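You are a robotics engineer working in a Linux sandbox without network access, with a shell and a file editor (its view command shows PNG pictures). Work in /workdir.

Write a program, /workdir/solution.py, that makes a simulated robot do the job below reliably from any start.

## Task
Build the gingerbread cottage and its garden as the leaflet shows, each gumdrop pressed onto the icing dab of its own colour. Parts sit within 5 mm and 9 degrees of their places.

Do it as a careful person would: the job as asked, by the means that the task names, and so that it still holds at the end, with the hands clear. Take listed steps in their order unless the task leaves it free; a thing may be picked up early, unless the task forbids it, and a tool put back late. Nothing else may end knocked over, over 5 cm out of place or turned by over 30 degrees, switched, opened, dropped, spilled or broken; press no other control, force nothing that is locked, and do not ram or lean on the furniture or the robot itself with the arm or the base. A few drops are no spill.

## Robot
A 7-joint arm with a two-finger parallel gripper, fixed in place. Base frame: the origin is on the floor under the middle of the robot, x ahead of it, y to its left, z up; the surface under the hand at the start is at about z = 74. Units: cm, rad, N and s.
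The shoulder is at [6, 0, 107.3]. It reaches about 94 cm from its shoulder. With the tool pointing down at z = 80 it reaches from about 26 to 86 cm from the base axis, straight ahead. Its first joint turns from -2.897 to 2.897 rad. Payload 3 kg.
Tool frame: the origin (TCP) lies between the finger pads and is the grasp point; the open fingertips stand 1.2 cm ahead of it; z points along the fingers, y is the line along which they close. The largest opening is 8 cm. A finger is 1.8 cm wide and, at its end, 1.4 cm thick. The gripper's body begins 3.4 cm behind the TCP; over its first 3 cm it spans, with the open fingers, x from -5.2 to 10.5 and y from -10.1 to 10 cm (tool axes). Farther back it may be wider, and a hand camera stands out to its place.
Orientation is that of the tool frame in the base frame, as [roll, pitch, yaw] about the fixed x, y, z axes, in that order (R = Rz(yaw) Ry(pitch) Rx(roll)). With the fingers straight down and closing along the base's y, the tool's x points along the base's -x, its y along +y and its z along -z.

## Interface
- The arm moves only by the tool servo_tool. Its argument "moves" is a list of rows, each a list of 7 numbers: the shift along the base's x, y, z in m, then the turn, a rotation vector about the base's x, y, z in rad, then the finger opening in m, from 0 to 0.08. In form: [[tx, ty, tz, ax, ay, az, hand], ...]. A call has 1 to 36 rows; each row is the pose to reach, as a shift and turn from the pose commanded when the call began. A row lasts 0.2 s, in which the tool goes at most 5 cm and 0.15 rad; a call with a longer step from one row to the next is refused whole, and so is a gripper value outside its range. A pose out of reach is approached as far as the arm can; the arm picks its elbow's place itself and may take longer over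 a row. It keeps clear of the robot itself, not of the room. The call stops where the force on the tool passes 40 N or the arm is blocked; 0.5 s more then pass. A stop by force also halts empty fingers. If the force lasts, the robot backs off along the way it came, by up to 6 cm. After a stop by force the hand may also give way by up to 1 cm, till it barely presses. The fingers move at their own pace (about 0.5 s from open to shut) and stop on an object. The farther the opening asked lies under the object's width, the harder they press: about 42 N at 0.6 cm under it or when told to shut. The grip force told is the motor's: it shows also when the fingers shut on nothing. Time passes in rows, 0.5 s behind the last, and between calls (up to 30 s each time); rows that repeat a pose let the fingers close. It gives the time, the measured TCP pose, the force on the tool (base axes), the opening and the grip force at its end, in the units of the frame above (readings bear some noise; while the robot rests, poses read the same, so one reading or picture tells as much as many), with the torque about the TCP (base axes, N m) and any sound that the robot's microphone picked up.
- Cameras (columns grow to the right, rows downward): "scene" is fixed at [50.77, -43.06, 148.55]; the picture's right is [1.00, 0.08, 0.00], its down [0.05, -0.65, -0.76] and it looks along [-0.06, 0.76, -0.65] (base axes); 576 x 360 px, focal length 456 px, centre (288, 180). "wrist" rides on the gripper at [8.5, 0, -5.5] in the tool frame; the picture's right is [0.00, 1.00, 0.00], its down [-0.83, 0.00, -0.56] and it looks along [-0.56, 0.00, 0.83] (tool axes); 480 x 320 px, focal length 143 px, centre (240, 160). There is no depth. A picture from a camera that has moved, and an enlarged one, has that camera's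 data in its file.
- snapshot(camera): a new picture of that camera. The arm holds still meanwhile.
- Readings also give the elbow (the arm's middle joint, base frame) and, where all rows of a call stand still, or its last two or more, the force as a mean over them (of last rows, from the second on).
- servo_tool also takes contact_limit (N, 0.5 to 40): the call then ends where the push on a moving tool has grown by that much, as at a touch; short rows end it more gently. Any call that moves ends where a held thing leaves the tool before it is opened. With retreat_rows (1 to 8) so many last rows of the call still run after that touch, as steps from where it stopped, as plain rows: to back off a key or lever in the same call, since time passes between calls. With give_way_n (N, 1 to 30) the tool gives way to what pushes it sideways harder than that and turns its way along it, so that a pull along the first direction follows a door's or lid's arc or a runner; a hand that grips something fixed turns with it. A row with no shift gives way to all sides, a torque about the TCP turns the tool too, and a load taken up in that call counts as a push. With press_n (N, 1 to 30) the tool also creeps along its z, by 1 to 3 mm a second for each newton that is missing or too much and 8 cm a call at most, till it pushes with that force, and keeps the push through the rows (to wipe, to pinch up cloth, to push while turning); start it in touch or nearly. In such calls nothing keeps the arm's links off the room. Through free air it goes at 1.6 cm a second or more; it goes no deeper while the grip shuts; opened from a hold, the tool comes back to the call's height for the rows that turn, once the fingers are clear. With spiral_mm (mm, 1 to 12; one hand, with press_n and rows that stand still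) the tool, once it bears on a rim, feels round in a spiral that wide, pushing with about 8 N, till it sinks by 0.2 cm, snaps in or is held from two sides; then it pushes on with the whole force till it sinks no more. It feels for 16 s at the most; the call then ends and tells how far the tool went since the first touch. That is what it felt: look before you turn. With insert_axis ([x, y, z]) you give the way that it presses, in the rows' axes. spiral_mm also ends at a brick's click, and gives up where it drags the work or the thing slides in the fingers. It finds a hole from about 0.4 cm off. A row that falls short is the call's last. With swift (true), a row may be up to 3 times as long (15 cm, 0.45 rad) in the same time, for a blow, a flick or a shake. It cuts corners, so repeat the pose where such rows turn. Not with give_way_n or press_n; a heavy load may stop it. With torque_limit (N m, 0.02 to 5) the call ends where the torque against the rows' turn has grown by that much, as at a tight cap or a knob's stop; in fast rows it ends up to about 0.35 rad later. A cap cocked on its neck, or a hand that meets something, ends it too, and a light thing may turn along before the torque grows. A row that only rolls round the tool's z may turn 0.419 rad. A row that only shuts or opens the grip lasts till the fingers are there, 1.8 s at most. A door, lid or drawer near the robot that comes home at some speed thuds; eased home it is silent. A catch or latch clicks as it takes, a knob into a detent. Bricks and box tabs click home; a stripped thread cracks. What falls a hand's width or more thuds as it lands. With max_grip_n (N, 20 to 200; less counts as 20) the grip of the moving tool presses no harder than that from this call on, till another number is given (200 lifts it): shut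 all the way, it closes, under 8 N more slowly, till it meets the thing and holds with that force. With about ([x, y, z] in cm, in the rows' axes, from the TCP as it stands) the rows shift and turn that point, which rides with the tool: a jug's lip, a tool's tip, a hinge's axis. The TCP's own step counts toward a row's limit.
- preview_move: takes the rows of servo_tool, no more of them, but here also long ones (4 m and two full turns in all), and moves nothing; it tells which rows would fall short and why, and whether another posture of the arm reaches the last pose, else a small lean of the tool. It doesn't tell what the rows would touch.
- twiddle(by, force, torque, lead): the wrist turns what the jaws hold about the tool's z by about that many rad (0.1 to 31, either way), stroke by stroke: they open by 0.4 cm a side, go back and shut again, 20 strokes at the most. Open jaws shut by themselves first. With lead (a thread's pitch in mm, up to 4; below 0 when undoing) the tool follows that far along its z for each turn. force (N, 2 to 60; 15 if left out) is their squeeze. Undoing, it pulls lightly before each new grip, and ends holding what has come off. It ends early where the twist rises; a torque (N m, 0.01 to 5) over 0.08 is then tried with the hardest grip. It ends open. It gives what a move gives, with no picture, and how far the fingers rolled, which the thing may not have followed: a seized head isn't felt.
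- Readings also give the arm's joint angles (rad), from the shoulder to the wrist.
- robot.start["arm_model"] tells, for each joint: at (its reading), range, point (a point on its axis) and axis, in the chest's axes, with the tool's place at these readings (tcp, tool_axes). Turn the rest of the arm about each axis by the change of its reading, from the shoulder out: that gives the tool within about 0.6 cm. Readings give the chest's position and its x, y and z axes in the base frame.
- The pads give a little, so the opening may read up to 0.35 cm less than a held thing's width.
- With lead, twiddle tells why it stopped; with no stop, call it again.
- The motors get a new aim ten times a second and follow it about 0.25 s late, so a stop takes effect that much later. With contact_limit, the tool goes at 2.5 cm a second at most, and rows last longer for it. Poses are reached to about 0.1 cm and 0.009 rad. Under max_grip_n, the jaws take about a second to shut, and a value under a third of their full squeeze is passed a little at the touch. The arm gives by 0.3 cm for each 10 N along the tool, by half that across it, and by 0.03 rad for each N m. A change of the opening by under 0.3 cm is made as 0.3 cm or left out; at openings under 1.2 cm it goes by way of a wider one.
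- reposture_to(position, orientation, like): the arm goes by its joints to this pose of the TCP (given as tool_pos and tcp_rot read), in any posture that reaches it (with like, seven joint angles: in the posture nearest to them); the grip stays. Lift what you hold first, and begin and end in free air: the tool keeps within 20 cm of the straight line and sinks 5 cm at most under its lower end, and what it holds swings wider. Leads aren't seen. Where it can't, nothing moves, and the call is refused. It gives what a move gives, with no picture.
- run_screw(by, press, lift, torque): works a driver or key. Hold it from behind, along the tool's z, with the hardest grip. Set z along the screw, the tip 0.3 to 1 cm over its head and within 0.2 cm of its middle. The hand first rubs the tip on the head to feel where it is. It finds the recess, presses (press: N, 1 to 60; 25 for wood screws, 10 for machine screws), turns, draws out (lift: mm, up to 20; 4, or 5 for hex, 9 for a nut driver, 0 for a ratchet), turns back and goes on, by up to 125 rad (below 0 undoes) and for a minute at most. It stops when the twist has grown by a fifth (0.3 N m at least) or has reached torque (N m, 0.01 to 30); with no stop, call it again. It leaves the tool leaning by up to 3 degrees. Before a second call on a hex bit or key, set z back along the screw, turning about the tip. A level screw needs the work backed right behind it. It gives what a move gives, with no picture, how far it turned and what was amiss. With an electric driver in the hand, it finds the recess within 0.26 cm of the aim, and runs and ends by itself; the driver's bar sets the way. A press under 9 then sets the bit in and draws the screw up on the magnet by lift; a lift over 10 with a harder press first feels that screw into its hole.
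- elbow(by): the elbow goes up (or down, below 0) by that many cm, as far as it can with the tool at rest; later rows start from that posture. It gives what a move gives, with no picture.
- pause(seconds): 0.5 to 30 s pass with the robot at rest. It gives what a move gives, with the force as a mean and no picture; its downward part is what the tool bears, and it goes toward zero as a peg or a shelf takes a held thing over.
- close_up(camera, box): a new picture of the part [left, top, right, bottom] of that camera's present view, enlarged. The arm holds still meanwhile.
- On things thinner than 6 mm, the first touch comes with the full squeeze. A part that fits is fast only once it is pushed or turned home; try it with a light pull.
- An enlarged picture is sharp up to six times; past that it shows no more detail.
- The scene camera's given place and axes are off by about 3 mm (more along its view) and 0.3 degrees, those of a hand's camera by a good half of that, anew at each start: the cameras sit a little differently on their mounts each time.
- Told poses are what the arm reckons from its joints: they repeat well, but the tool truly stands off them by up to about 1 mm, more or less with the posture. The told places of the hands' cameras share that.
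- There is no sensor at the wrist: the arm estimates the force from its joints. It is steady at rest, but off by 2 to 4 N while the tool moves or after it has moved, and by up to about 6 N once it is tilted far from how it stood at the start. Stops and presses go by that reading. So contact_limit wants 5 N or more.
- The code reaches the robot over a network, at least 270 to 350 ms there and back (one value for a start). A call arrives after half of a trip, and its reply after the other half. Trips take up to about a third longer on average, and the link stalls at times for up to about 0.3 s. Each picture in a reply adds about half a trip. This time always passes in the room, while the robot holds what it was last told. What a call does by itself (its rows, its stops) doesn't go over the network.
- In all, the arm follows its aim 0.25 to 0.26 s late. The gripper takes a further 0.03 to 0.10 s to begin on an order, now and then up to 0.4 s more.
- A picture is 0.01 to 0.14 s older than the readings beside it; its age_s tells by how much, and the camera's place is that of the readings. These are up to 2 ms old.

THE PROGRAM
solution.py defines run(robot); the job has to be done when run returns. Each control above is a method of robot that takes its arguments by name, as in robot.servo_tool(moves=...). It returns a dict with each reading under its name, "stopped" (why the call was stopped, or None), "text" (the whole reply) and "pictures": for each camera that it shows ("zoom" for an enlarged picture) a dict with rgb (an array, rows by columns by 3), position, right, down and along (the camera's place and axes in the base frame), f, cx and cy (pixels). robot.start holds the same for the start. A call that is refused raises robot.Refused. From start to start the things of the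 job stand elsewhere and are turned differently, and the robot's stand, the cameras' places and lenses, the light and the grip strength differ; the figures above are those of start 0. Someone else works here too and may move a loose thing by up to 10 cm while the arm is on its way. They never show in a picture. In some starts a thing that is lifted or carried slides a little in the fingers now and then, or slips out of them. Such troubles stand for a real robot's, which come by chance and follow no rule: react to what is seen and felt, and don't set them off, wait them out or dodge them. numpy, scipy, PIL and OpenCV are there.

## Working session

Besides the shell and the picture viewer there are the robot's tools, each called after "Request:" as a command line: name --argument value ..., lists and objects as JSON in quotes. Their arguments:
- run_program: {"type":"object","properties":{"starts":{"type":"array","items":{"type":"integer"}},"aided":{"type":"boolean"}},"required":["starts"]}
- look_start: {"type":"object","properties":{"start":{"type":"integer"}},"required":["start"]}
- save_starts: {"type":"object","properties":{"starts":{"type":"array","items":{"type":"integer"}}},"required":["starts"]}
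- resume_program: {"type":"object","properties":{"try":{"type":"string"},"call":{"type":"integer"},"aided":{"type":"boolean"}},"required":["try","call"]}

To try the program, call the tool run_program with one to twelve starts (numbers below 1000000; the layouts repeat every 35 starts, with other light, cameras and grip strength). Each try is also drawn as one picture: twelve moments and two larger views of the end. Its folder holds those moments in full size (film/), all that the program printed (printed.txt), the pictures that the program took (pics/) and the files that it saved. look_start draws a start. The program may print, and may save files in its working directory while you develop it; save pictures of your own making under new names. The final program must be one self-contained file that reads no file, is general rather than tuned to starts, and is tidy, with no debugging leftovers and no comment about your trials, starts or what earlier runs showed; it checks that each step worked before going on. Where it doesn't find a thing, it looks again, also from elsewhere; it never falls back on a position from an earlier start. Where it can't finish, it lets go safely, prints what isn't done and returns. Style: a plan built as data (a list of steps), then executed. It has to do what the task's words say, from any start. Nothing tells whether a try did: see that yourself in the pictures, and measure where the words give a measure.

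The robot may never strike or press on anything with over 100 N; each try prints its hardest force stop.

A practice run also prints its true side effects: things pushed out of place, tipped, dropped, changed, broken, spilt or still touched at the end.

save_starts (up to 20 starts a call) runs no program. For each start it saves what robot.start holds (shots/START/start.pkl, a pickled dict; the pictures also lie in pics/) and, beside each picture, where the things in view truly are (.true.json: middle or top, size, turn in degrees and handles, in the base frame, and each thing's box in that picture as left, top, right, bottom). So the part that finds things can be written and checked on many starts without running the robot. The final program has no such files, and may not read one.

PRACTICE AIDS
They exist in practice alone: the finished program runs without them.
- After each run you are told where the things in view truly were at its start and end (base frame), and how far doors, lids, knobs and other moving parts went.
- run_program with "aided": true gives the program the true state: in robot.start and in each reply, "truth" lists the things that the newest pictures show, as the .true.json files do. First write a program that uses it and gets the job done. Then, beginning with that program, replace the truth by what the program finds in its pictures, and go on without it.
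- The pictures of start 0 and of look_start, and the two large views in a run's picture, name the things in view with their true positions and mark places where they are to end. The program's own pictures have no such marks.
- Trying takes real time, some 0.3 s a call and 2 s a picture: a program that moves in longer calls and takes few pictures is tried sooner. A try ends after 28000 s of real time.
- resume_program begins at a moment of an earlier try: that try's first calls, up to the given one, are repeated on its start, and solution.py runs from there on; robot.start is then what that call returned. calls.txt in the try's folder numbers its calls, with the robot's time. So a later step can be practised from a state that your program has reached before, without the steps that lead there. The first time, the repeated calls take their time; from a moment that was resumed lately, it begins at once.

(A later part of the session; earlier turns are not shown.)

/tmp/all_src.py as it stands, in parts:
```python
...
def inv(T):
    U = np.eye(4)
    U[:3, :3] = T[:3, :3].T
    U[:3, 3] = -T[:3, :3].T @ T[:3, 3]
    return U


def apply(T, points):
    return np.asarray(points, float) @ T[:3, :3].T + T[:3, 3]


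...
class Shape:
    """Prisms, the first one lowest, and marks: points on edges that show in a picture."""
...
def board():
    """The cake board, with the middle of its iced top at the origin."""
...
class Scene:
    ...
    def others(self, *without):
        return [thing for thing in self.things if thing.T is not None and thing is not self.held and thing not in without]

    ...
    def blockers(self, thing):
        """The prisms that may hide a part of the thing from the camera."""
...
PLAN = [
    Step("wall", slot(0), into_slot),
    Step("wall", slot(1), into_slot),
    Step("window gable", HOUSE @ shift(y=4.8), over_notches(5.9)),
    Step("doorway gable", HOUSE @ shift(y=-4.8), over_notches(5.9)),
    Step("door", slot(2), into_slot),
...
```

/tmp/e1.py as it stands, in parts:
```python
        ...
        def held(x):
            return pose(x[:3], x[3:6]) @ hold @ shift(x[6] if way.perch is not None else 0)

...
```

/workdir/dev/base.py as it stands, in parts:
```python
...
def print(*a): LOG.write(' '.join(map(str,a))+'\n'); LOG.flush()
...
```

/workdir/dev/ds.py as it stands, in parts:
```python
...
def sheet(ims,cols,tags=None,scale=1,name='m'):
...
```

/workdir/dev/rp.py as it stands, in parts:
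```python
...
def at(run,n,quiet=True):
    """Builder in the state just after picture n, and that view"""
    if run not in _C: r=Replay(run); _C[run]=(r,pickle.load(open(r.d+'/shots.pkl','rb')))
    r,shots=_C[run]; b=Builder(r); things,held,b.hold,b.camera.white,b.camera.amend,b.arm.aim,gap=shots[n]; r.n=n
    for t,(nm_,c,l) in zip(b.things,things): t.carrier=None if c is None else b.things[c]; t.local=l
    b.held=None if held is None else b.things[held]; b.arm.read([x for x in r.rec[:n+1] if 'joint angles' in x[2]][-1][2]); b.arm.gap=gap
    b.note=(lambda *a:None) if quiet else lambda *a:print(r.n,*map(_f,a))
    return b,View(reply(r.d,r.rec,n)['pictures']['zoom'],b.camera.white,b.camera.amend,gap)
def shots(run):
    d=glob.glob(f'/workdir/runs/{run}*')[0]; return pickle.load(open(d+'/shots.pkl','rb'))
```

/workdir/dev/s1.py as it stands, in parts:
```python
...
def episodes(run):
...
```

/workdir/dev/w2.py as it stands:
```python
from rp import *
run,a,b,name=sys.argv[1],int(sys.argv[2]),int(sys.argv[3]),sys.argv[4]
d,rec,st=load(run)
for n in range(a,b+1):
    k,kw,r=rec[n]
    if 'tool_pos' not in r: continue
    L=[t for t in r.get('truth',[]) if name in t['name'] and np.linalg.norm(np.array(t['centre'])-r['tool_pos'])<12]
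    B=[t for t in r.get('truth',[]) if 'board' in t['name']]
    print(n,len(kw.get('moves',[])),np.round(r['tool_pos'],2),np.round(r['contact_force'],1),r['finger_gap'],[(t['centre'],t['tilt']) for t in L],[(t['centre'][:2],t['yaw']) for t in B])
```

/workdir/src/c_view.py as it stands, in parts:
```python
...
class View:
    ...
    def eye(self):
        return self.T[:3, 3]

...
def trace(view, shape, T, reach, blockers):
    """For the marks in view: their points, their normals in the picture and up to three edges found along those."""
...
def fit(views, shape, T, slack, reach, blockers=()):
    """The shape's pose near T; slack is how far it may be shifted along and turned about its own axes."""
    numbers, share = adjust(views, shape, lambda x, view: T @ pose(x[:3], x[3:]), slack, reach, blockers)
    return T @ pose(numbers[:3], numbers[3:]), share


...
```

```bash
cd /workdir/dev; python3 sum.py 042; python3 s1.py 042 | cut -c1-300
```

```text
042_start115: |20 wal es |47 wal es |74 win es |94 doo es |115 doo es |145 roo es |165 roo es |184 waf es |203 for g0.12es |228 poi es |248 fen g0.14ees |278 fen ees |308 red eS! |335 yel eS.19! |363 gre es! |390 pur es! END 419
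042_start116: |18 wal es |45 wal es |71 win es |92 doo es |113 doo ees |143 roo es |162 roo es |182 waf <188 wafer has been moved>es |210 for es |237 poi es |259 fen es |284 fen es |310 red es.21! |336 yel es! |362 gre es! |390 pur es! END 418
042_start117: |17 wal es |43 wal es |69 win ees |92 doo es |112 doo es |137 roo es |157 roo es |176 waf <183 fingers met something beside wafer><191 fingers met something beside wafer><199 fingers met something beside wafer><207 fingers met something beside wafer><215 fingers met something beside wafer><223 fingers met something beside wafer> END 225
   PRINTED: Stopped because the fingers met something beside the wafer. Not done: wafer, forked tree, pointed tree, fence, fence, red gumdrop, yellow gumdrop, green gumdrop, purple gumdrop.
042_start118: |18 wal es |44 wal es |69 win es |90 doo es |112 doo es |137 roo es |156 roo es |178 waf es |198 for es |223 poi es |243 fen g0.20ees |272 fen g0.18<288 fence has shifted too far in fingers>g0.28es |320 red es!<351 STOP  the force on the tool passed it> |352 yel es! |380 gre <386 green gumdrop has been moved>es! |417 pur eS.15! END 446
042_start119: |18 wal es |43 wal es |68 win eeeS.79<92 window gable doesn't go into its place>eS.87<118 window gable doesn't go into its place><135  heard: crash><137 fingers missed window gable><142 window gable isn't where it should be><147 window gable isn't where it should be><152 window gable isn't where it should be> END 154
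   PRINTED: Stopped because the window gable isn't where it should be. Not done: window gable, doorway gable, door, roof, roof, wafer, forked tree, pointed tree, fence, fence, red gumdrop, yellow gumdrop, green gumdrop, purple gumdrop.
042_start120: |17 wal es |43 wal g0.11es |68 win es |88 doo es |109 doo es |137 roo es |156 roo es |176 waf ~0.1es |195 for g0.11es |220 poi es |240 fen g0.15es |266 fen g0.13ees |295 red es! |322 yel es.43(0.29 r0.01)! |349 gre es! |376 pur ~0.2~0.3es! END 404
042_start121: |17 wal es |42 wal es |67 win es |89 doo es |111 doo es |139 roo es |158 roo <164 roof has been moved>es |185 waf es.16(0.23 r0.01) |206 for g0.16eeS.31<233 forked tree doesn't go into its place>Gg0.22es.36<266 forked tree doesn't go into its place>e<297 STOP  the force on the tool passed it>S.24<298 forked tree doesn't go into its place>es<330 forked tree doesn't go into its place>e<361  heard: crash>S.27<362 forked tree doesn't go into its place><374 forked tree isn't where it should be> END 376
   PRINTED: Stopped because the forked tree isn't where it should be. Not done: forked tree, pointed tree, fence, fence, red gumdrop, yellow gumdrop, green gumdrop, purple gumdrop.
042_start122: |17 wal g0.46es |43 wal es |68 win es |88 doo es |108 doo es |134 roo es |154 roo es |173 waf es(0.41 r0.01)<193 wafer doesn't sit in its place>es |218 for Gg0.54es.44<240 forked tree doesn't go into its place>g0.12eS.57<269 forked tree doesn't go into its place>es |301 poi es |321 fen <337 fence has shifted too far in fingers><360 fence has shifted too far in fingers><383 fence has shifted too far in fingers><400 STOP  the held thing left the tool; t><400 fence has slipped out of fingers>g0.13<421 fence has shifted too far in fingers>g0.10<444 fence has shifted too far in fingers> END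 450
   PRINTED: Stopped because the fence has shifted too far in the fingers. Not done: fence, fence, red gumdrop, yellow gumdrop, green gumdrop, purple gumdrop.
042_start115 
042_start116 
042_start117 
042_start118 
042_start119  [window 116(1):z-0.19,x-0.02,t-0]
042_start120 
042_start121  [wafer 198(0):z0.21,x0.03,t10]
042_start122  [wall 30(0):z-0.57,x-0.04,t-0] [wafer 209(0):z-0.19,x-0.19,t14] [forked 230(0):z-0.61,x-0.04,t0 237(1):z-0.42,x0.02,t0]
```

```bash
cd /workdir/dev && awk '$1>=68 && $1<=137' ../runs/042_start119/log.txt | cut -c1-150 | grep -v "spot\|refit big"; python3 w2.py 042_start119 79 96 gable | cut -c1-150;  python3 w2.py 042_start119 131 136 gable | cut -c1-150; python3 v1.py 042_start119 80-92 113-118 121-134
```

```text
68 refit board 0.99 [-0.019 -0.0 0.031] [-0.0 -0.0 0.0]
68 examine 0.956 [0.092 0.028 -0.046] [0.0 -0.002 -0.001]
68 inspect 0.099 0.003
68 === STEP window gable clock 133.7
70 choose window gable 0.046 [0.045 0.0 8.997] 0.149 -0.989
74 refit window gable 0.982 [0.031 0.061 0.02] [0.001 -0.0 0.0]
77 gripped 0.6 7.8
81 refit board 0.966 [-0.018 -0.031 -0.129] [0.0 0.0 0.001]
81 sight True 0.0 0.954 [0.07 0.003 -0.112] [-0.0 -0.004 -0.0 -0.001]
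84 refit board 0.984 [0.017 -0.035 -0.039] [0.0 0.0 -0.001]
84 sight True 0.0 0.901 [0.045 -0.003 0.007] [-0.001 0.0 0.0 -0.001]
84 entry [-0.125 -0.022 -0.138] 0.222
87 refit board 0.963 [0.046 -0.038 -0.041] [0.0 0.0 -0.001]
87 sight True 0.0 0.952 [0.063 -0.0 -0.096] [-0.0 -0.004 0.001 -0.001]
87 entry [0.1 0.014 0.163] 0.219
90 refit board 0.937 [-0.003 -0.068 -0.041] [0.0 0.0 0.0]
90 sight True 0.0 0.951 [0.067 -0.003 -0.109] [-0.0 -0.003 0.0 -0.001]
90 entry [-0.01 0.101 0.091] 0.144
91 STOP stopped in row 14: the force on the tool changed by as much as was asked; the commanded pose now lie [-1.0, -1.7, 1.3]
91 stage STOP 2.785 1.8 [0.525 -0.003 -2.682]
92 trouble the window gable doesn't go into its place
96 STOP stopped in row 2: the force on the tool changed by as much as was asked; the commanded pose now lies [-1.0, -0.1, 0.8]
102 examine 0.93 [-0.076 -0.072 0.099] [-0.011 -0.003 0.0]
102 choose window gable 1.045 [-0.045 0.0 8.997] 0.149 0.989
106 refit window gable 0.94 [0.004 -0.09 0.0] [-0.011 -0.0 -0.003]
109 gripped 0.6 8.0
113 refit board 0.911 [0.008 -0.002 -0.057] [-0.0 0.0 0.001]
113 sight True 0.0 0.977 [0.007 -0.008 0.033] [-0.001 0.004 0.0 0.0]
116 refit board 0.904 [-0.001 -0.014 -0.009] [-0.0 -0.0 -0.001]
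116 sight True 0.0 0.988 [-0.004 -0.001 0.033] [-0.0 0.003 0.0 0.0]
116 entry [-0.019 -0.036 -0.014] 0.094
117 STOP stopped in row 14: the force on the tool changed by as much as was asked; the commanded pose now lie [-1.2, -0.3, -0.7]
117 stage STOP 2.872 0.2 [0.513 -0.02 -2.821]
118 trouble the window gable doesn't go into its place
122 STOP stopped in row 4: the force on the tool changed by as much as was asked; the commanded pose now lies [-0.9, -0.1, 1.0]
128 examine 0.945 [-0.019 0.084 -0.001] [-0.007 0.014 0.014]
128 choose window gable 2.041 [-0.045 0.0 8.997] 0.149 0.989
132 refit window gable 0.982 [-0.019 -0.001 -0.0] [0.01 -0.001 -0.011]
135 SOUND heard: crash
135 gripped 0.4 0.0
137 trouble the fingers missed the window gable
79 33 [39.46 67.57 95.28] [-1.6 -0.2 -1.6] 0.6 [([39.7, 68.2, 91.3], 13)] [([48.6, 56.1], -44.0)]
80 19 [51.04 65.29 94.91] [-1.7 -0.4 -0.1] 0.6 [([51.1, 65.3, 90.8], 0)] [([48.6, 56.1], -44.0)]
82 2 [51.09 65.2  92.28] [-1.8 -0.8 -1.3] 0.6 [([51.1, 65.2, 88.2], 0)] [([48.6, 56.1], -44.0)]
83 2 [51.07 65.17 91.54] [-1.9 -0.3 -0.5] 0.6 [([51.0, 65.2, 87.5], 0)] [([48.6, 56.1], -44.0)]
85 1 [51.22 65.14 92.28] [-1.8 -0.2 -2. ] 0.6 [([51.2, 65.1, 88.2], 0)] [([48.6, 56.1], -44.0)]
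86 2 [51.18 65.1  91.74] [-1.8 -0.3 -0.7] 0.6 [([51.2, 65.1, 87.7], 0)] [([48.6, 56.1], -44.0)]
88 1 [51.1  65.11 92.18] [-1.3 -0.1 -1.3] 0.6 [([51.1, 65.1, 88.1], 0)] [([48.6, 56.1], -44.0)]
89 2 [51.13 65.09 91.6 ] [-0.8 -0.1 -0.5] 0.6 [([51.1, 65.1, 87.5], 0)] [([48.6, 56.1], -44.0)]
91 19 [51.08 65.12 87.75] [-1.  -1.7  1.3] 0.6 [([51.1, 65.1, 83.7], 0)] [([48.6, 56.1], -44.0)]
92 7 [51.07 65.06 91.6 ] [-0.6 -0.7 -1.7] 0.6 [([51.1, 65.1, 87.6], 0)] [([48.6, 56.1], -44.0)]
93 2 [51.07 65.07 93.55] [-1.3  0.2 -0.6] 0.6 [([51.1, 65.1, 89.5], 0)] [([48.6, 56.1], -44.0)]
94 30 [33.87 69.91 90.06] [ 0.3 -0.3  0. ] 0.6 [([33.8, 70.6, 86.1], 13)] [([48.6, 56.1], -44.0)]
95 20 [24.46 76.73 83.86] [-1.2  0.5  1. ] 0.6 [([22.0, 79.6, 79.7], 0), ([24.6, 76.8, 79.8], 0)] [([48.6, 56.1], -44.0)]
96 6 [24.42 76.78 83.71] [-1.  -0.1  0.8] 0.6 [([22.0, 79.6, 79.7], 0), ([24.6, 76.8, 79.7], 0)] [([48.6, 56.1], -44.0)]
131 21 [24.55 76.81 87.5 ] [-0.3 -0.8 -0.2] 1.5 [([22.1, 79.4, 79.7], 0), ([24.7, 76.7, 79.7], 0)] [([48.6, 56.1], -44.0)]
133 2 [24.62 76.7  85.93] [-1.7  0.7  0.1] 1.5 [([22.1, 79.4, 79.7], 0), ([24.7, 76.7, 79.7], 0)] [([48.6, 56.1], -44.0)]
134 5 [24.62 76.71 83.95] [-1.3  0.4 -0.2] 1.5 [([22.1, 79.4, 79.7], 0), ([24.7, 76.7, 79.7], 0)] [([48.6, 56.1], -44.0)]
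135 1 [24.62 76.71 83.95] [-1.2  0.4 -0.4] 0.4 [([22.1, 79.4, 79.7], 0)] [([48.6, 56.1], -44.0)]
136 1 [24.62 76.71 83.95] [-1.2  0.4 -0.2] 1.5 [([22.1, 79.4, 79.7], 0)] [([48.6, 56.1], -44.0)]
```

View /workdir/pics/m.png

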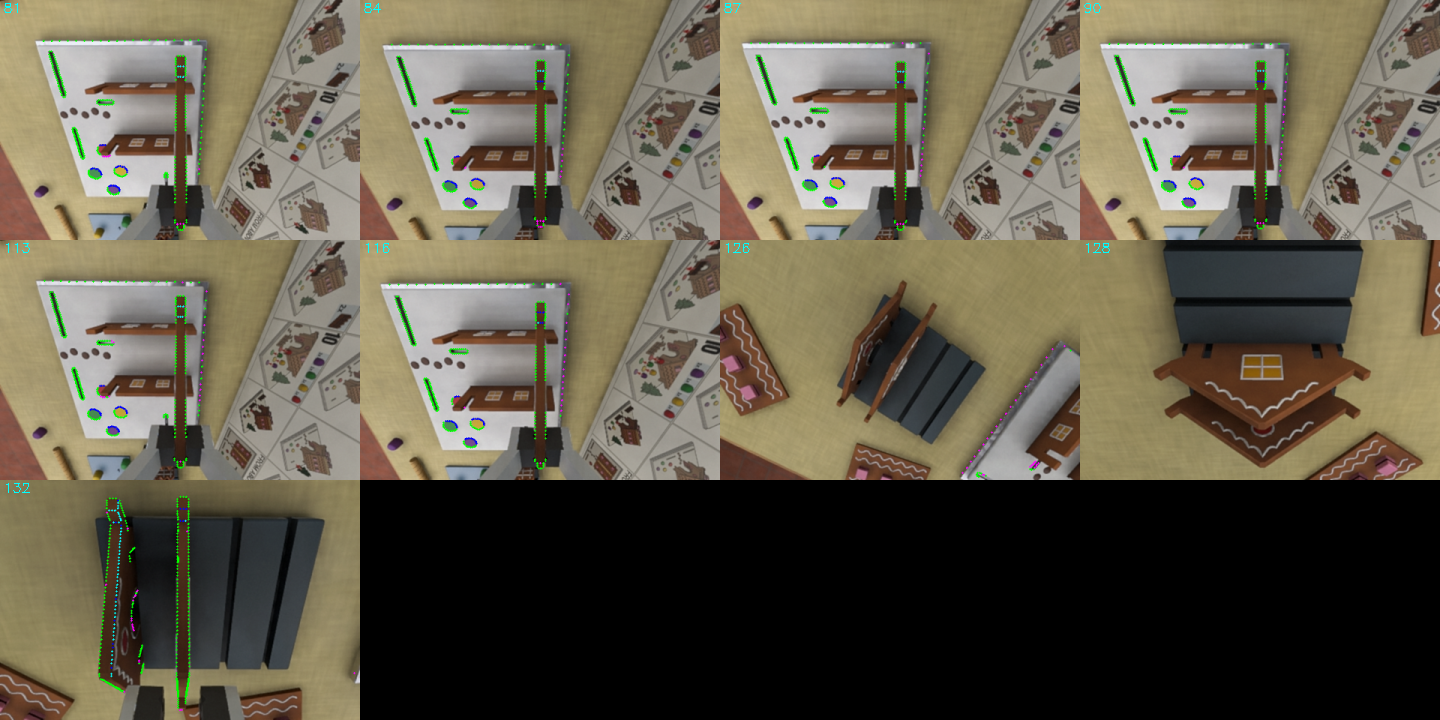

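```bash
cd /workdir/dev && awk '$1>=206 && $1<=362' ../runs/042_start121/log.txt | cut -c1-140 | grep -v "spot\|refit small\|STOP stopped\|examine\|refit forked"; python3 w2.py 042_start121 218 234 forked | cut -c1-150; python3 w2.py 042_start121 295 298 forked | cut -c1-150;  python3 v1.py 042_start121 218-232 255-265 
```

```text
206 refit board 0.986 [-0.055 0.022 0.034] [-0.0 0.0 0.008]
206 inspect 0.226 0.009
206 === STEP forked tree clock 446.8
208 choose forked tree 0.526 [-0.0 0.0 7.9] -0.0 -1.0
215 gripped 0.6 5.2
219 refit board 0.986 [-0.009 -0.08 0.05] [-0.0 0.0 0.002]
219 sight True 0.0 0.942 [-0.001 -0.007 0.003] [0.0 -0.002 -0.0 0.058]
222 gauge None 0.157 [-0.8 -1.7 2.6]
227 refit board 1.0 [-0.047 -0.022 0.049] [-0.0 0.0 0.002]
227 sight True 0.0 0.892 [-0.003 -0.007 -0.006] [0.002 0.001 0.0 0.159]
227 entry [0.234 -0.05 -0.019] 0.244
231 refit board 0.98 [-0.01 -0.012 0.005] [-0.0 0.0 0.001]
231 sight True 0.0 0.903 [-0.003 -0.008 -0.006] [0.002 0.001 0.0 0.175]
231 entry [-0.021 0.027 0.008] 0.048
232 stage STOP 0.309 1.2 [-0.275 -0.048 -0.273]
233 trouble the forked tree doesn't go into its place
245 choose forked tree 1.526 [-0.0 0.0 7.9] -0.0 -1.0
252 gripped 0.6 5.1
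256 refit board 0.979 [0.043 0.04 -0.057] [0.0 0.0 -0.003]
256 sight True 0.0 0.923 [0.0 -0.012 0.002] [-0.001 -0.001 -0.001 -0.023]
259 gauge STOP 0.223 [-0.5 -2.2 -0.5]
264 refit board 0.99 [-0.029 -0.043 0.054] [-0.0 0.0 0.002]
264 sight True 0.0 0.897 [-0.002 -0.009 -0.002] [0.001 0.001 0.001 0.101]
264 entry [0.058 0.063 -0.023] 0.092
265 stage None 0.359 7.3 [-0.121 -0.033 -0.14]
266 trouble the forked tree doesn't go into its place
277 choose forked tree 2.528 [-0.0 0.0 7.9] -0.0 -1.0
284 gripped 0.6 5.2
288 refit board 0.973 [0.027 0.055 -0.033] [-0.0 0.0 -0.002]
288 sight True 0.0 0.962 [-0.001 -0.013 -0.009] [0.002 0.002 -0.001 0.065]
291 gauge None -0.013 [0.4 0.1 -1.6]
296 refit board 0.98 [-0.04 -0.049 0.064] [-0.0 0.0 0.002]
296 sight True 0.0 0.885 [-0.001 -0.008 -0.003] [0.001 0.001 -0.002 0.052]
296 entry [0.141 -0.019 -0.062] 0.158
297 stage STOP 0.237 -2.5 [-0.173 -0.028 -0.237]
298 trouble the forked tree doesn't go into its place
309 choose forked tree 3.526 [-0.0 0.0 7.9] -0.0 -1.0
316 gripped 0.6 5.1
320 refit board 0.98 [0.049 0.032 -0.068] [-0.0 0.0 -0.003]
320 sight True 0.0 0.961 [-0.002 -0.013 -0.008] [-0.0 0.002 -0.001 0.114]
323 gauge None -0.006 [1.7 -0.1 -0.7]
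328 refit board 0.99 [-0.026 -0.021 0.028] [-0.0 0.0 0.003]
328 sight True 0.0 0.901 [-0.002 -0.009 -0.006] [0.001 0.002 -0.0 0.118]
328 entry [0.191 -0.019 0.007] 0.195
329 stage None 0.126 0.1 [-0.149 -0.031 -0.123]
330 trouble the forked tree doesn't go into its place
341 choose forked tree 4.526 [-0.0 0.0 7.9] -0.0 -1.0
348 gripped 0.6 5.7
352 refit board 0.973 [0.035 0.032 -0.022] [-0.0 0.0 -0.002]
352 sight True 0.0 0.99 [-0.001 -0.009 0.001] [-0.0 0.0 -0.001 0.026]
355 gauge None 0.031 [-0.2 -0.8 -0.3]
360 refit board 0.979 [-0.03 -0.045 0.036] [-0.0 0.0 0.002]
360 sight True 0.0 0.885 [-0.001 -0.01 -0.0] [0.001 0.0 0.0 0.031]
360 entry [0.153 0.014 0.016] 0.155
361 SOUND heard: crash
361 stage STOP 0.266 -2.1 [-0.489 -0.035 -0.267]
362 trouble the forked tree doesn't go into its place
218 3 [31.73 27.66 96.74] [-0.1 -1.3 -0.3] 0.6 [([32.3, 28.3, 92.9], 13)] [([34.5, 39.3], -131.0)]
220 8 [31.88 29.55 86.01] [ 0.5 -1.3 -0.8] 0.6 [([31.9, 29.6, 82.0], 1)] [([34.5, 39.3], -131.0)]
221 3 [31.89 29.57 84.89] [0.2 0.9 0.4] 0.6 [([31.9, 29.6, 80.9], 0)] [([34.5, 39.3], -131.0)]
222 7 [31.95 29.59 83.97] [-0.8 -1.7  2.6] 0.6 [([31.9, 29.6, 80.0], 0)] [([34.5, 39.3], -131.0)]
223 2 [31.92 29.58 84.58] [-0.7 -2.   0.3] 0.6 [([31.9, 29.5, 80.6], 0)] [([34.5, 39.3], -131.0)]
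224 2 [31.7  27.76 84.99] [ 2.1 -0.7  1.3] 0.6 [([32.3, 28.4, 81.1], 13)] [([34.5, 39.3], -131.0)]
225 2 [31.65 27.77 84.4 ] [ 0.8 -1.1  0. ] 0.6 [([32.2, 28.4, 80.5], 13)] [([34.5, 39.3], -131.0)]
228 1 [31.87 27.85 84.99] [ 1.7 -0.8  0.2] 0.6 [([32.4, 28.5, 81.1], 13)] [([34.5, 39.3], -131.0)]
229 2 [31.89 27.94 84.49] [-0.8 -0.6 -1.6] 0.6 [([32.5, 28.6, 80.6], 13)] [([34.5, 39.3], -131.0)]
232 13 [32.71 28.87 83.55] [ 0.7 -0.7 -0.4] 0.6 [([32.7, 28.8, 80.1], 2)] [([34.5, 39.3], -131.0)]
233 2 [32.68 28.88 84.49] [0.4 0.6 0.4] 0.6 [([32.7, 28.9, 81.0], 2)] [([34.5, 39.3], -131.0)]
234 2 [32.7  28.84 86.51] [-0.9  0.5 -2.7] 0.6 [([32.7, 28.8, 83.0], 2)] [([34.5, 39.3], -131.0)]
297 13 [32.74 28.8  83.42] [-0.8 -0.2 -1.4] 0.6 [([32.8, 28.9, 80.0], 1)] [([34.5, 39.3], -131.0)]
298 2 [32.76 28.84 84.28] [-0.3 -2.5 -0.1] 0.6 [([32.8, 28.9, 80.9], 1)] [([34.5, 39.3], -131.0)]
```

View /workdir/pics/m.png

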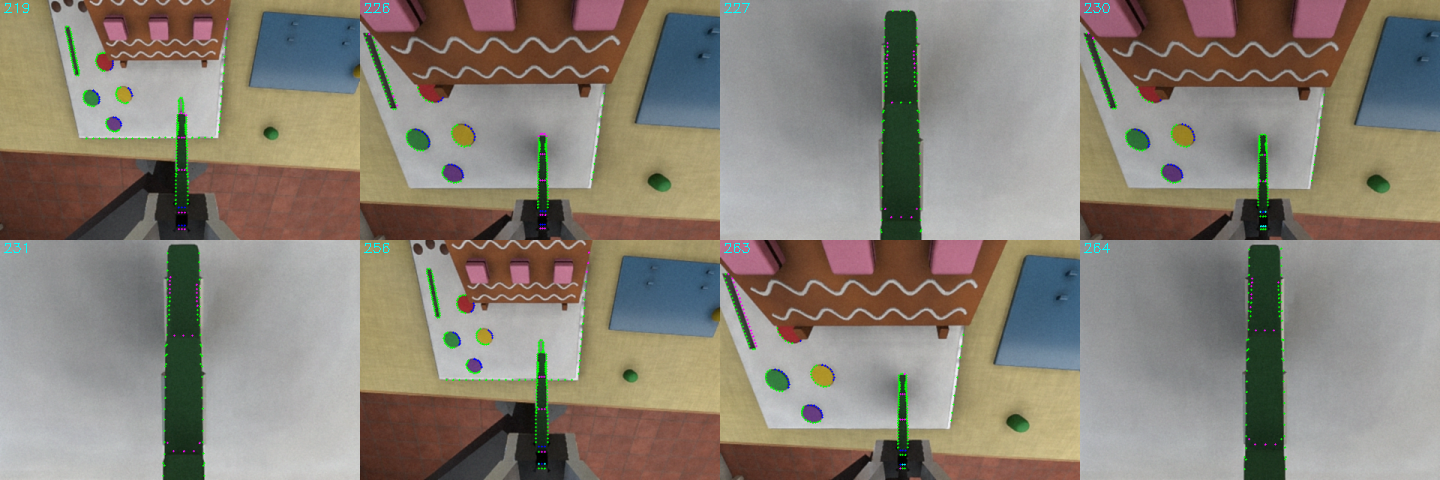

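```bash
cd /workdir/dev && cat > l1.py <<'EOF'
from s1 import *
from scipy.spatial import cKDTree
def site(b,goal,R=2.5):
    tree=cKDTree(apply(goal,b.held.shape.cloud)); marks=[]; prisms=[]
    for t in [b.board]+[o for o in b.others() if o.carrier is b.board]:
        L=np.eye(4) if t is b.board else t.local
        rows=t.shape.marks@L[:3,:3].T; rows[:,0]+=L[:3,3]
        near=tree.query(rows[:,0])[0]<R
        marks+=[(c,rows[near&(t.shape.colours==c)]) for c in set(t.shape.colours[near]) if c!='foil']
    return Shape(b.board.shape.prisms[:1],marks)
def step_goal(b):
    c=[s.goal for s in PLAN if s.part==b.held.name]; P=inv(b.board.T)@b.arm.aim@b.hold
    return min(c,key=lambda g:np.linalg.norm((g-P)[:2,3]))
if __name__=='__main__':
  for run in sorted(os.path.basename(r) for k in sys.argv[2:] for r in glob.glob(f'/workdir/runs/{k}*')):
    S=sorted(shots(run)); o=''
    for ep in episodes(run):
        if sys.argv[1] not in ep[0][1]: continue
        last=ep[-1][0]; bl,_=at(run,min(m for m in S if m>last)); o+=' |'
        for n,*_ in ep:
            b,v=at(run,n); g=step_goal(b); sh=site(b,g); b.board.T=bl.board.T
            B=b.blockers(b.board); sg=trace(v,sh,bl.board.T,.3,B)
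            T,share=fit([v],sh,bl.board.T,[.2,.2,.02,1e-4,1e-4,.002],.4,B)
            e=(inv(bl.board.T@g)@T@g)[:3,3]; o+=f' {n}:{e[0]:.2f},{e[1]:.2f}[{0 if sg is None else len(sg["zoom"])},{share:.1f}]'
    print(run[4:],o[:330])
EOF
python3 l1.py forked 042; python3 l1.py gable 042; python3 l1.py pointed 042
```

```text
start115  | 215:0.08,0.03[18,1.0] 222:-0.00,0.00[0,0.0] 223:-0.00,0.00[0,0.0]
start116  | 224:0.07,0.03[24,1.0] 231:0.03,-0.00[10,0.9] 232:0.01,-0.00[10,0.8]
start117 
start118  | 210:0.04,-0.05[24,1.0] 217:0.00,0.00[0,0.0] 218:0.00,0.00[0,0.0]
start119 
start120  | 207:0.01,0.01[16,1.0] 214:0.00,-0.00[0,0.0] 215:0.00,-0.00[0,0.0]
start121  | 219:0.12,0.01[20,1.0] 226:0.00,-0.00[0,0.0] 227:0.00,-0.00[0,0.0] 230:0.00,-0.00[0,0.0] 231:0.00,-0.00[0,0.0] | 256:0.10,0.02[16,1.0] 263:-0.00,-0.00[0,0.0] 264:-0.00,-0.00[0,0.0] | 288:0.09,0.04[18,1.0] 295:-0.00,0.00[0,0.0] 296:-0.00,0.00[0,0.0] | 320:0.05,-0.01[18,1.0] 327:0.00,-0.00[0,0.0] 328:0.00,-0.00[0,0.0] | 352:0.10
start122  | 230:0.09,-0.05[18,0.9] 237:-0.00,-0.00[0,0.0] 238:-0.00,-0.00[0,0.0] | 259:0.08,-0.05[16,1.0] 266:0.00,0.00[0,0.0] 267:0.00,0.00[0,0.0] | 288:0.07,0.01[16,1.0] 295:0.00,0.00[0,0.0] 296:0.00,0.00[0,0.0]
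start115  | 86:-0.07,0.02[134,0.9] 89:-0.04,0.05[134,0.9] | 106:-0.01,0.02[126,0.9] 109:-0.02,0.01[150,0.9]
start116  | 84:-0.09,0.00[128,0.9] 87:-0.07,0.01[130,0.9] | 104:-0.06,0.09[138,0.8] 107:-0.09,0.09[145,0.7]
start117  | 81:-0.06,-0.07[128,0.9] 84:-0.02,0.09[131,1.0] 87:-0.03,0.01[131,0.9] | 104:-0.13,-0.01[140,0.8] 107:-0.01,0.02[146,0.8]
start118  | 82:-0.01,-0.01[131,0.7] 85:-0.03,-0.02[131,0.9] | 103:0.02,-0.01[99,1.0] 106:-0.01,0.04[96,0.9]
start119  | 81:-0.05,0.21[114,0.9] 84:-0.01,0.23[115,0.9] 87:-0.02,0.22[117,0.9] 90:-0.05,0.17[116,0.9] | 113:-0.02,0.20[110,1.0] 116:-0.04,0.21[117,0.9]
start120  | 80:-0.01,-0.01[127,0.9] 83:-0.02,0.02[134,0.9] | 101:-0.02,-0.03[122,1.0] 104:-0.02,-0.02[174,0.9]
start121  | 81:0.07,0.07[130,0.9] 84:0.02,0.05[133,0.9] | 102:0.02,0.06[124,0.9] 105:-0.01,0.04[147,0.9]
start122  | 80:0.01,0.08[128,0.9] 83:-0.03,0.05[138,0.9] | 100:-0.03,0.06[122,0.9] 103:-0.04,0.06[148,0.9]
start115  | 240:0.02,0.05[176,0.9] 243:0.03,0.04[149,0.8]
start116  | 251:-0.04,0.01[184,0.9] 254:-0.05,-0.07[150,1.0]
start117 
start118  | 235:-0.04,0.10[171,0.9] 238:0.00,0.08[150,0.7]
start119 
start120  | 232:0.02,0.13[171,1.0] 235:0.01,0.11[148,0.9]
start121 
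start122  | 313:0.05,0.06[175,1.0] 316:0.06,0.05[150,1.0]
```

```bash
cd /workdir/dev && grep -h "choose fence" ../runs/042*/log.txt | cut -c1-100 | head -24; grep "wafer\|inspect\|examine" ../runs/042_start122/log.txt | awk '$1>170 && $1<220' | cut -c1-140; python3 w2.py 042_start122 183 192 wafer | cut -c1-140; python3 - <<'EOF'
from v1 import *
ims=[];tags=[]
for run,ns in (('042_start117',[177,180]),('042_start122',[174,177,185,188,193,333])):
    S=sorted(shots(run))
    for n in ns:
        n=min(m for m in S if m>=n); b,v=at(run,n); ims.append(np.clip(v.rgb*200,0,255).astype(np.uint8)); tags.append(n)
sheet(ims,4,tags,.75)
EOF
```

```text
250 choose fence 0.737 [0.88 -0.0 3.92] -0.435 0.9
280 choose fence 0.716 [0.88 -0.0 3.92] -0.435 0.9
261 choose fence 0.942 [-0.919 0.0 4.148] 0.565 0.825
286 choose fence 0.756 [0.839 -0.0 3.937] -0.296 0.955
245 choose fence 0.895 [1.589 -0.0 3.937] -0.296 0.955
274 choose fence 1.067 [-1.589 0.0 4.187] 0.296 0.955
297 choose fence 2.187 [0.839 0.0 4.187] 0.296 -0.955
242 choose fence 0.733 [0.88 -0.0 3.92] -0.435 0.9
268 choose fence 0.878 [-0.919 0.0 3.898] 0.565 0.825
323 choose fence 1.243 [-1.589 0.0 4.187] 0.296 0.955
346 choose fence 2.248 [-1.589 0.0 4.187] 0.296 0.955
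369 choose fence 3.248 [-1.589 0.0 4.187] 0.296 0.955
392 choose fence 4.248 [-1.589 0.0 4.187] 0.296 0.955
407 choose fence 5.25 [-1.589 0.0 4.187] 0.296 0.955
430 choose fence 6.249 [-1.589 0.0 4.187] 0.296 0.955
173 examine 0.965 [-0.067 -0.08 -0.083] [-0.002 -0.008 -0.004]
173 inspect 0.137 0.009
173 === STEP wafer clock 361.8
175 spot wafer 0.772 [0.0 0.0 0.0]
175 refit wafer 0.896 [0.003 0.041 -0.001] [-0.0 -0.003 -0.01]
175 choose wafer 0.078 [0.0 -0.0 1.65] -0.0 1.0
178 refit wafer 0.938 [-0.257 -0.1 -0.007] [0.0 -0.005 0.0]
178 refit wafer 0.87 [-0.01 -0.002 -0.011] [0.0 0.001 0.0]
193 examine 0.958 [0.379 0.023 0.144] [-0.0 0.003 -0.005]
193 inspect 0.408 0.005
193 trouble the wafer doesn't sit in its place
198 examine 0.979 [0.021 -0.036 0.09] [-0.0 0.005 -0.003]
198 choose wafer 0.069 [0.0 -0.0 1.65] -0.0 1.0
202 refit wafer 0.99 [0.002 0.011 -0.011] [-0.0 0.002 0.0]
202 refit wafer 0.984 [0.0 -0.005 0.003] [0.0 -0.001 0.0]
218 examine 0.938 [0.06 -0.063 0.081] [0.0 0.002 -0.005]
218 inspect 0.12 0.005
183 27 [47.08 50.08 92.19] [-0.4 -0.6 -2.5] 1.33 [([47.3, 50.3, 91.3], 1)] [([48.1, 44.4], -43.0)]
185 2 [47.21 50.05 89.83] [-1.  -0.6  2.7] 1.33 [([47.5, 50.3, 89.0], 0)] [([48.1, 44.4], -43.0)]
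186 2 [47.17 50.05 89.23] [0.3 0.2 0. ] 1.33 [([47.4, 50.3, 88.4], 0)] [([48.1, 44.4], -43.0)]
188 5 [47.21 50.02 87.69] [-0.4  1.9 -2. ] 1.33 [([47.5, 50.3, 86.8], 1)] [([48.1, 44.4], -43.0)]
189 1 [47.21 50.01 87.7 ] [-0.4  1.9 -1.8] 2.44 [([47.4, 50.3, 86.6], 13)] [([48.1, 44.4], -43.0)]
190 4 [47.16 49.99 91.7 ] [-1.3 -0.9  0.2] 2.44 [([47.4, 50.3, 86.6], 13)] [([48.1, 44.4], -43.0)]
191 0 [47.18 50.02 91.67] [-1.  -0.7 -1.4] 2.44 [([47.4, 50.3, 86.6], 13)] [([48.1, 44.4], -43.0)]
192 8 [ 43.19  45.12 100.77] [-1.  -0.2  0.7] 2.44 [] [([48.1, 44.4], -43.0)]
```

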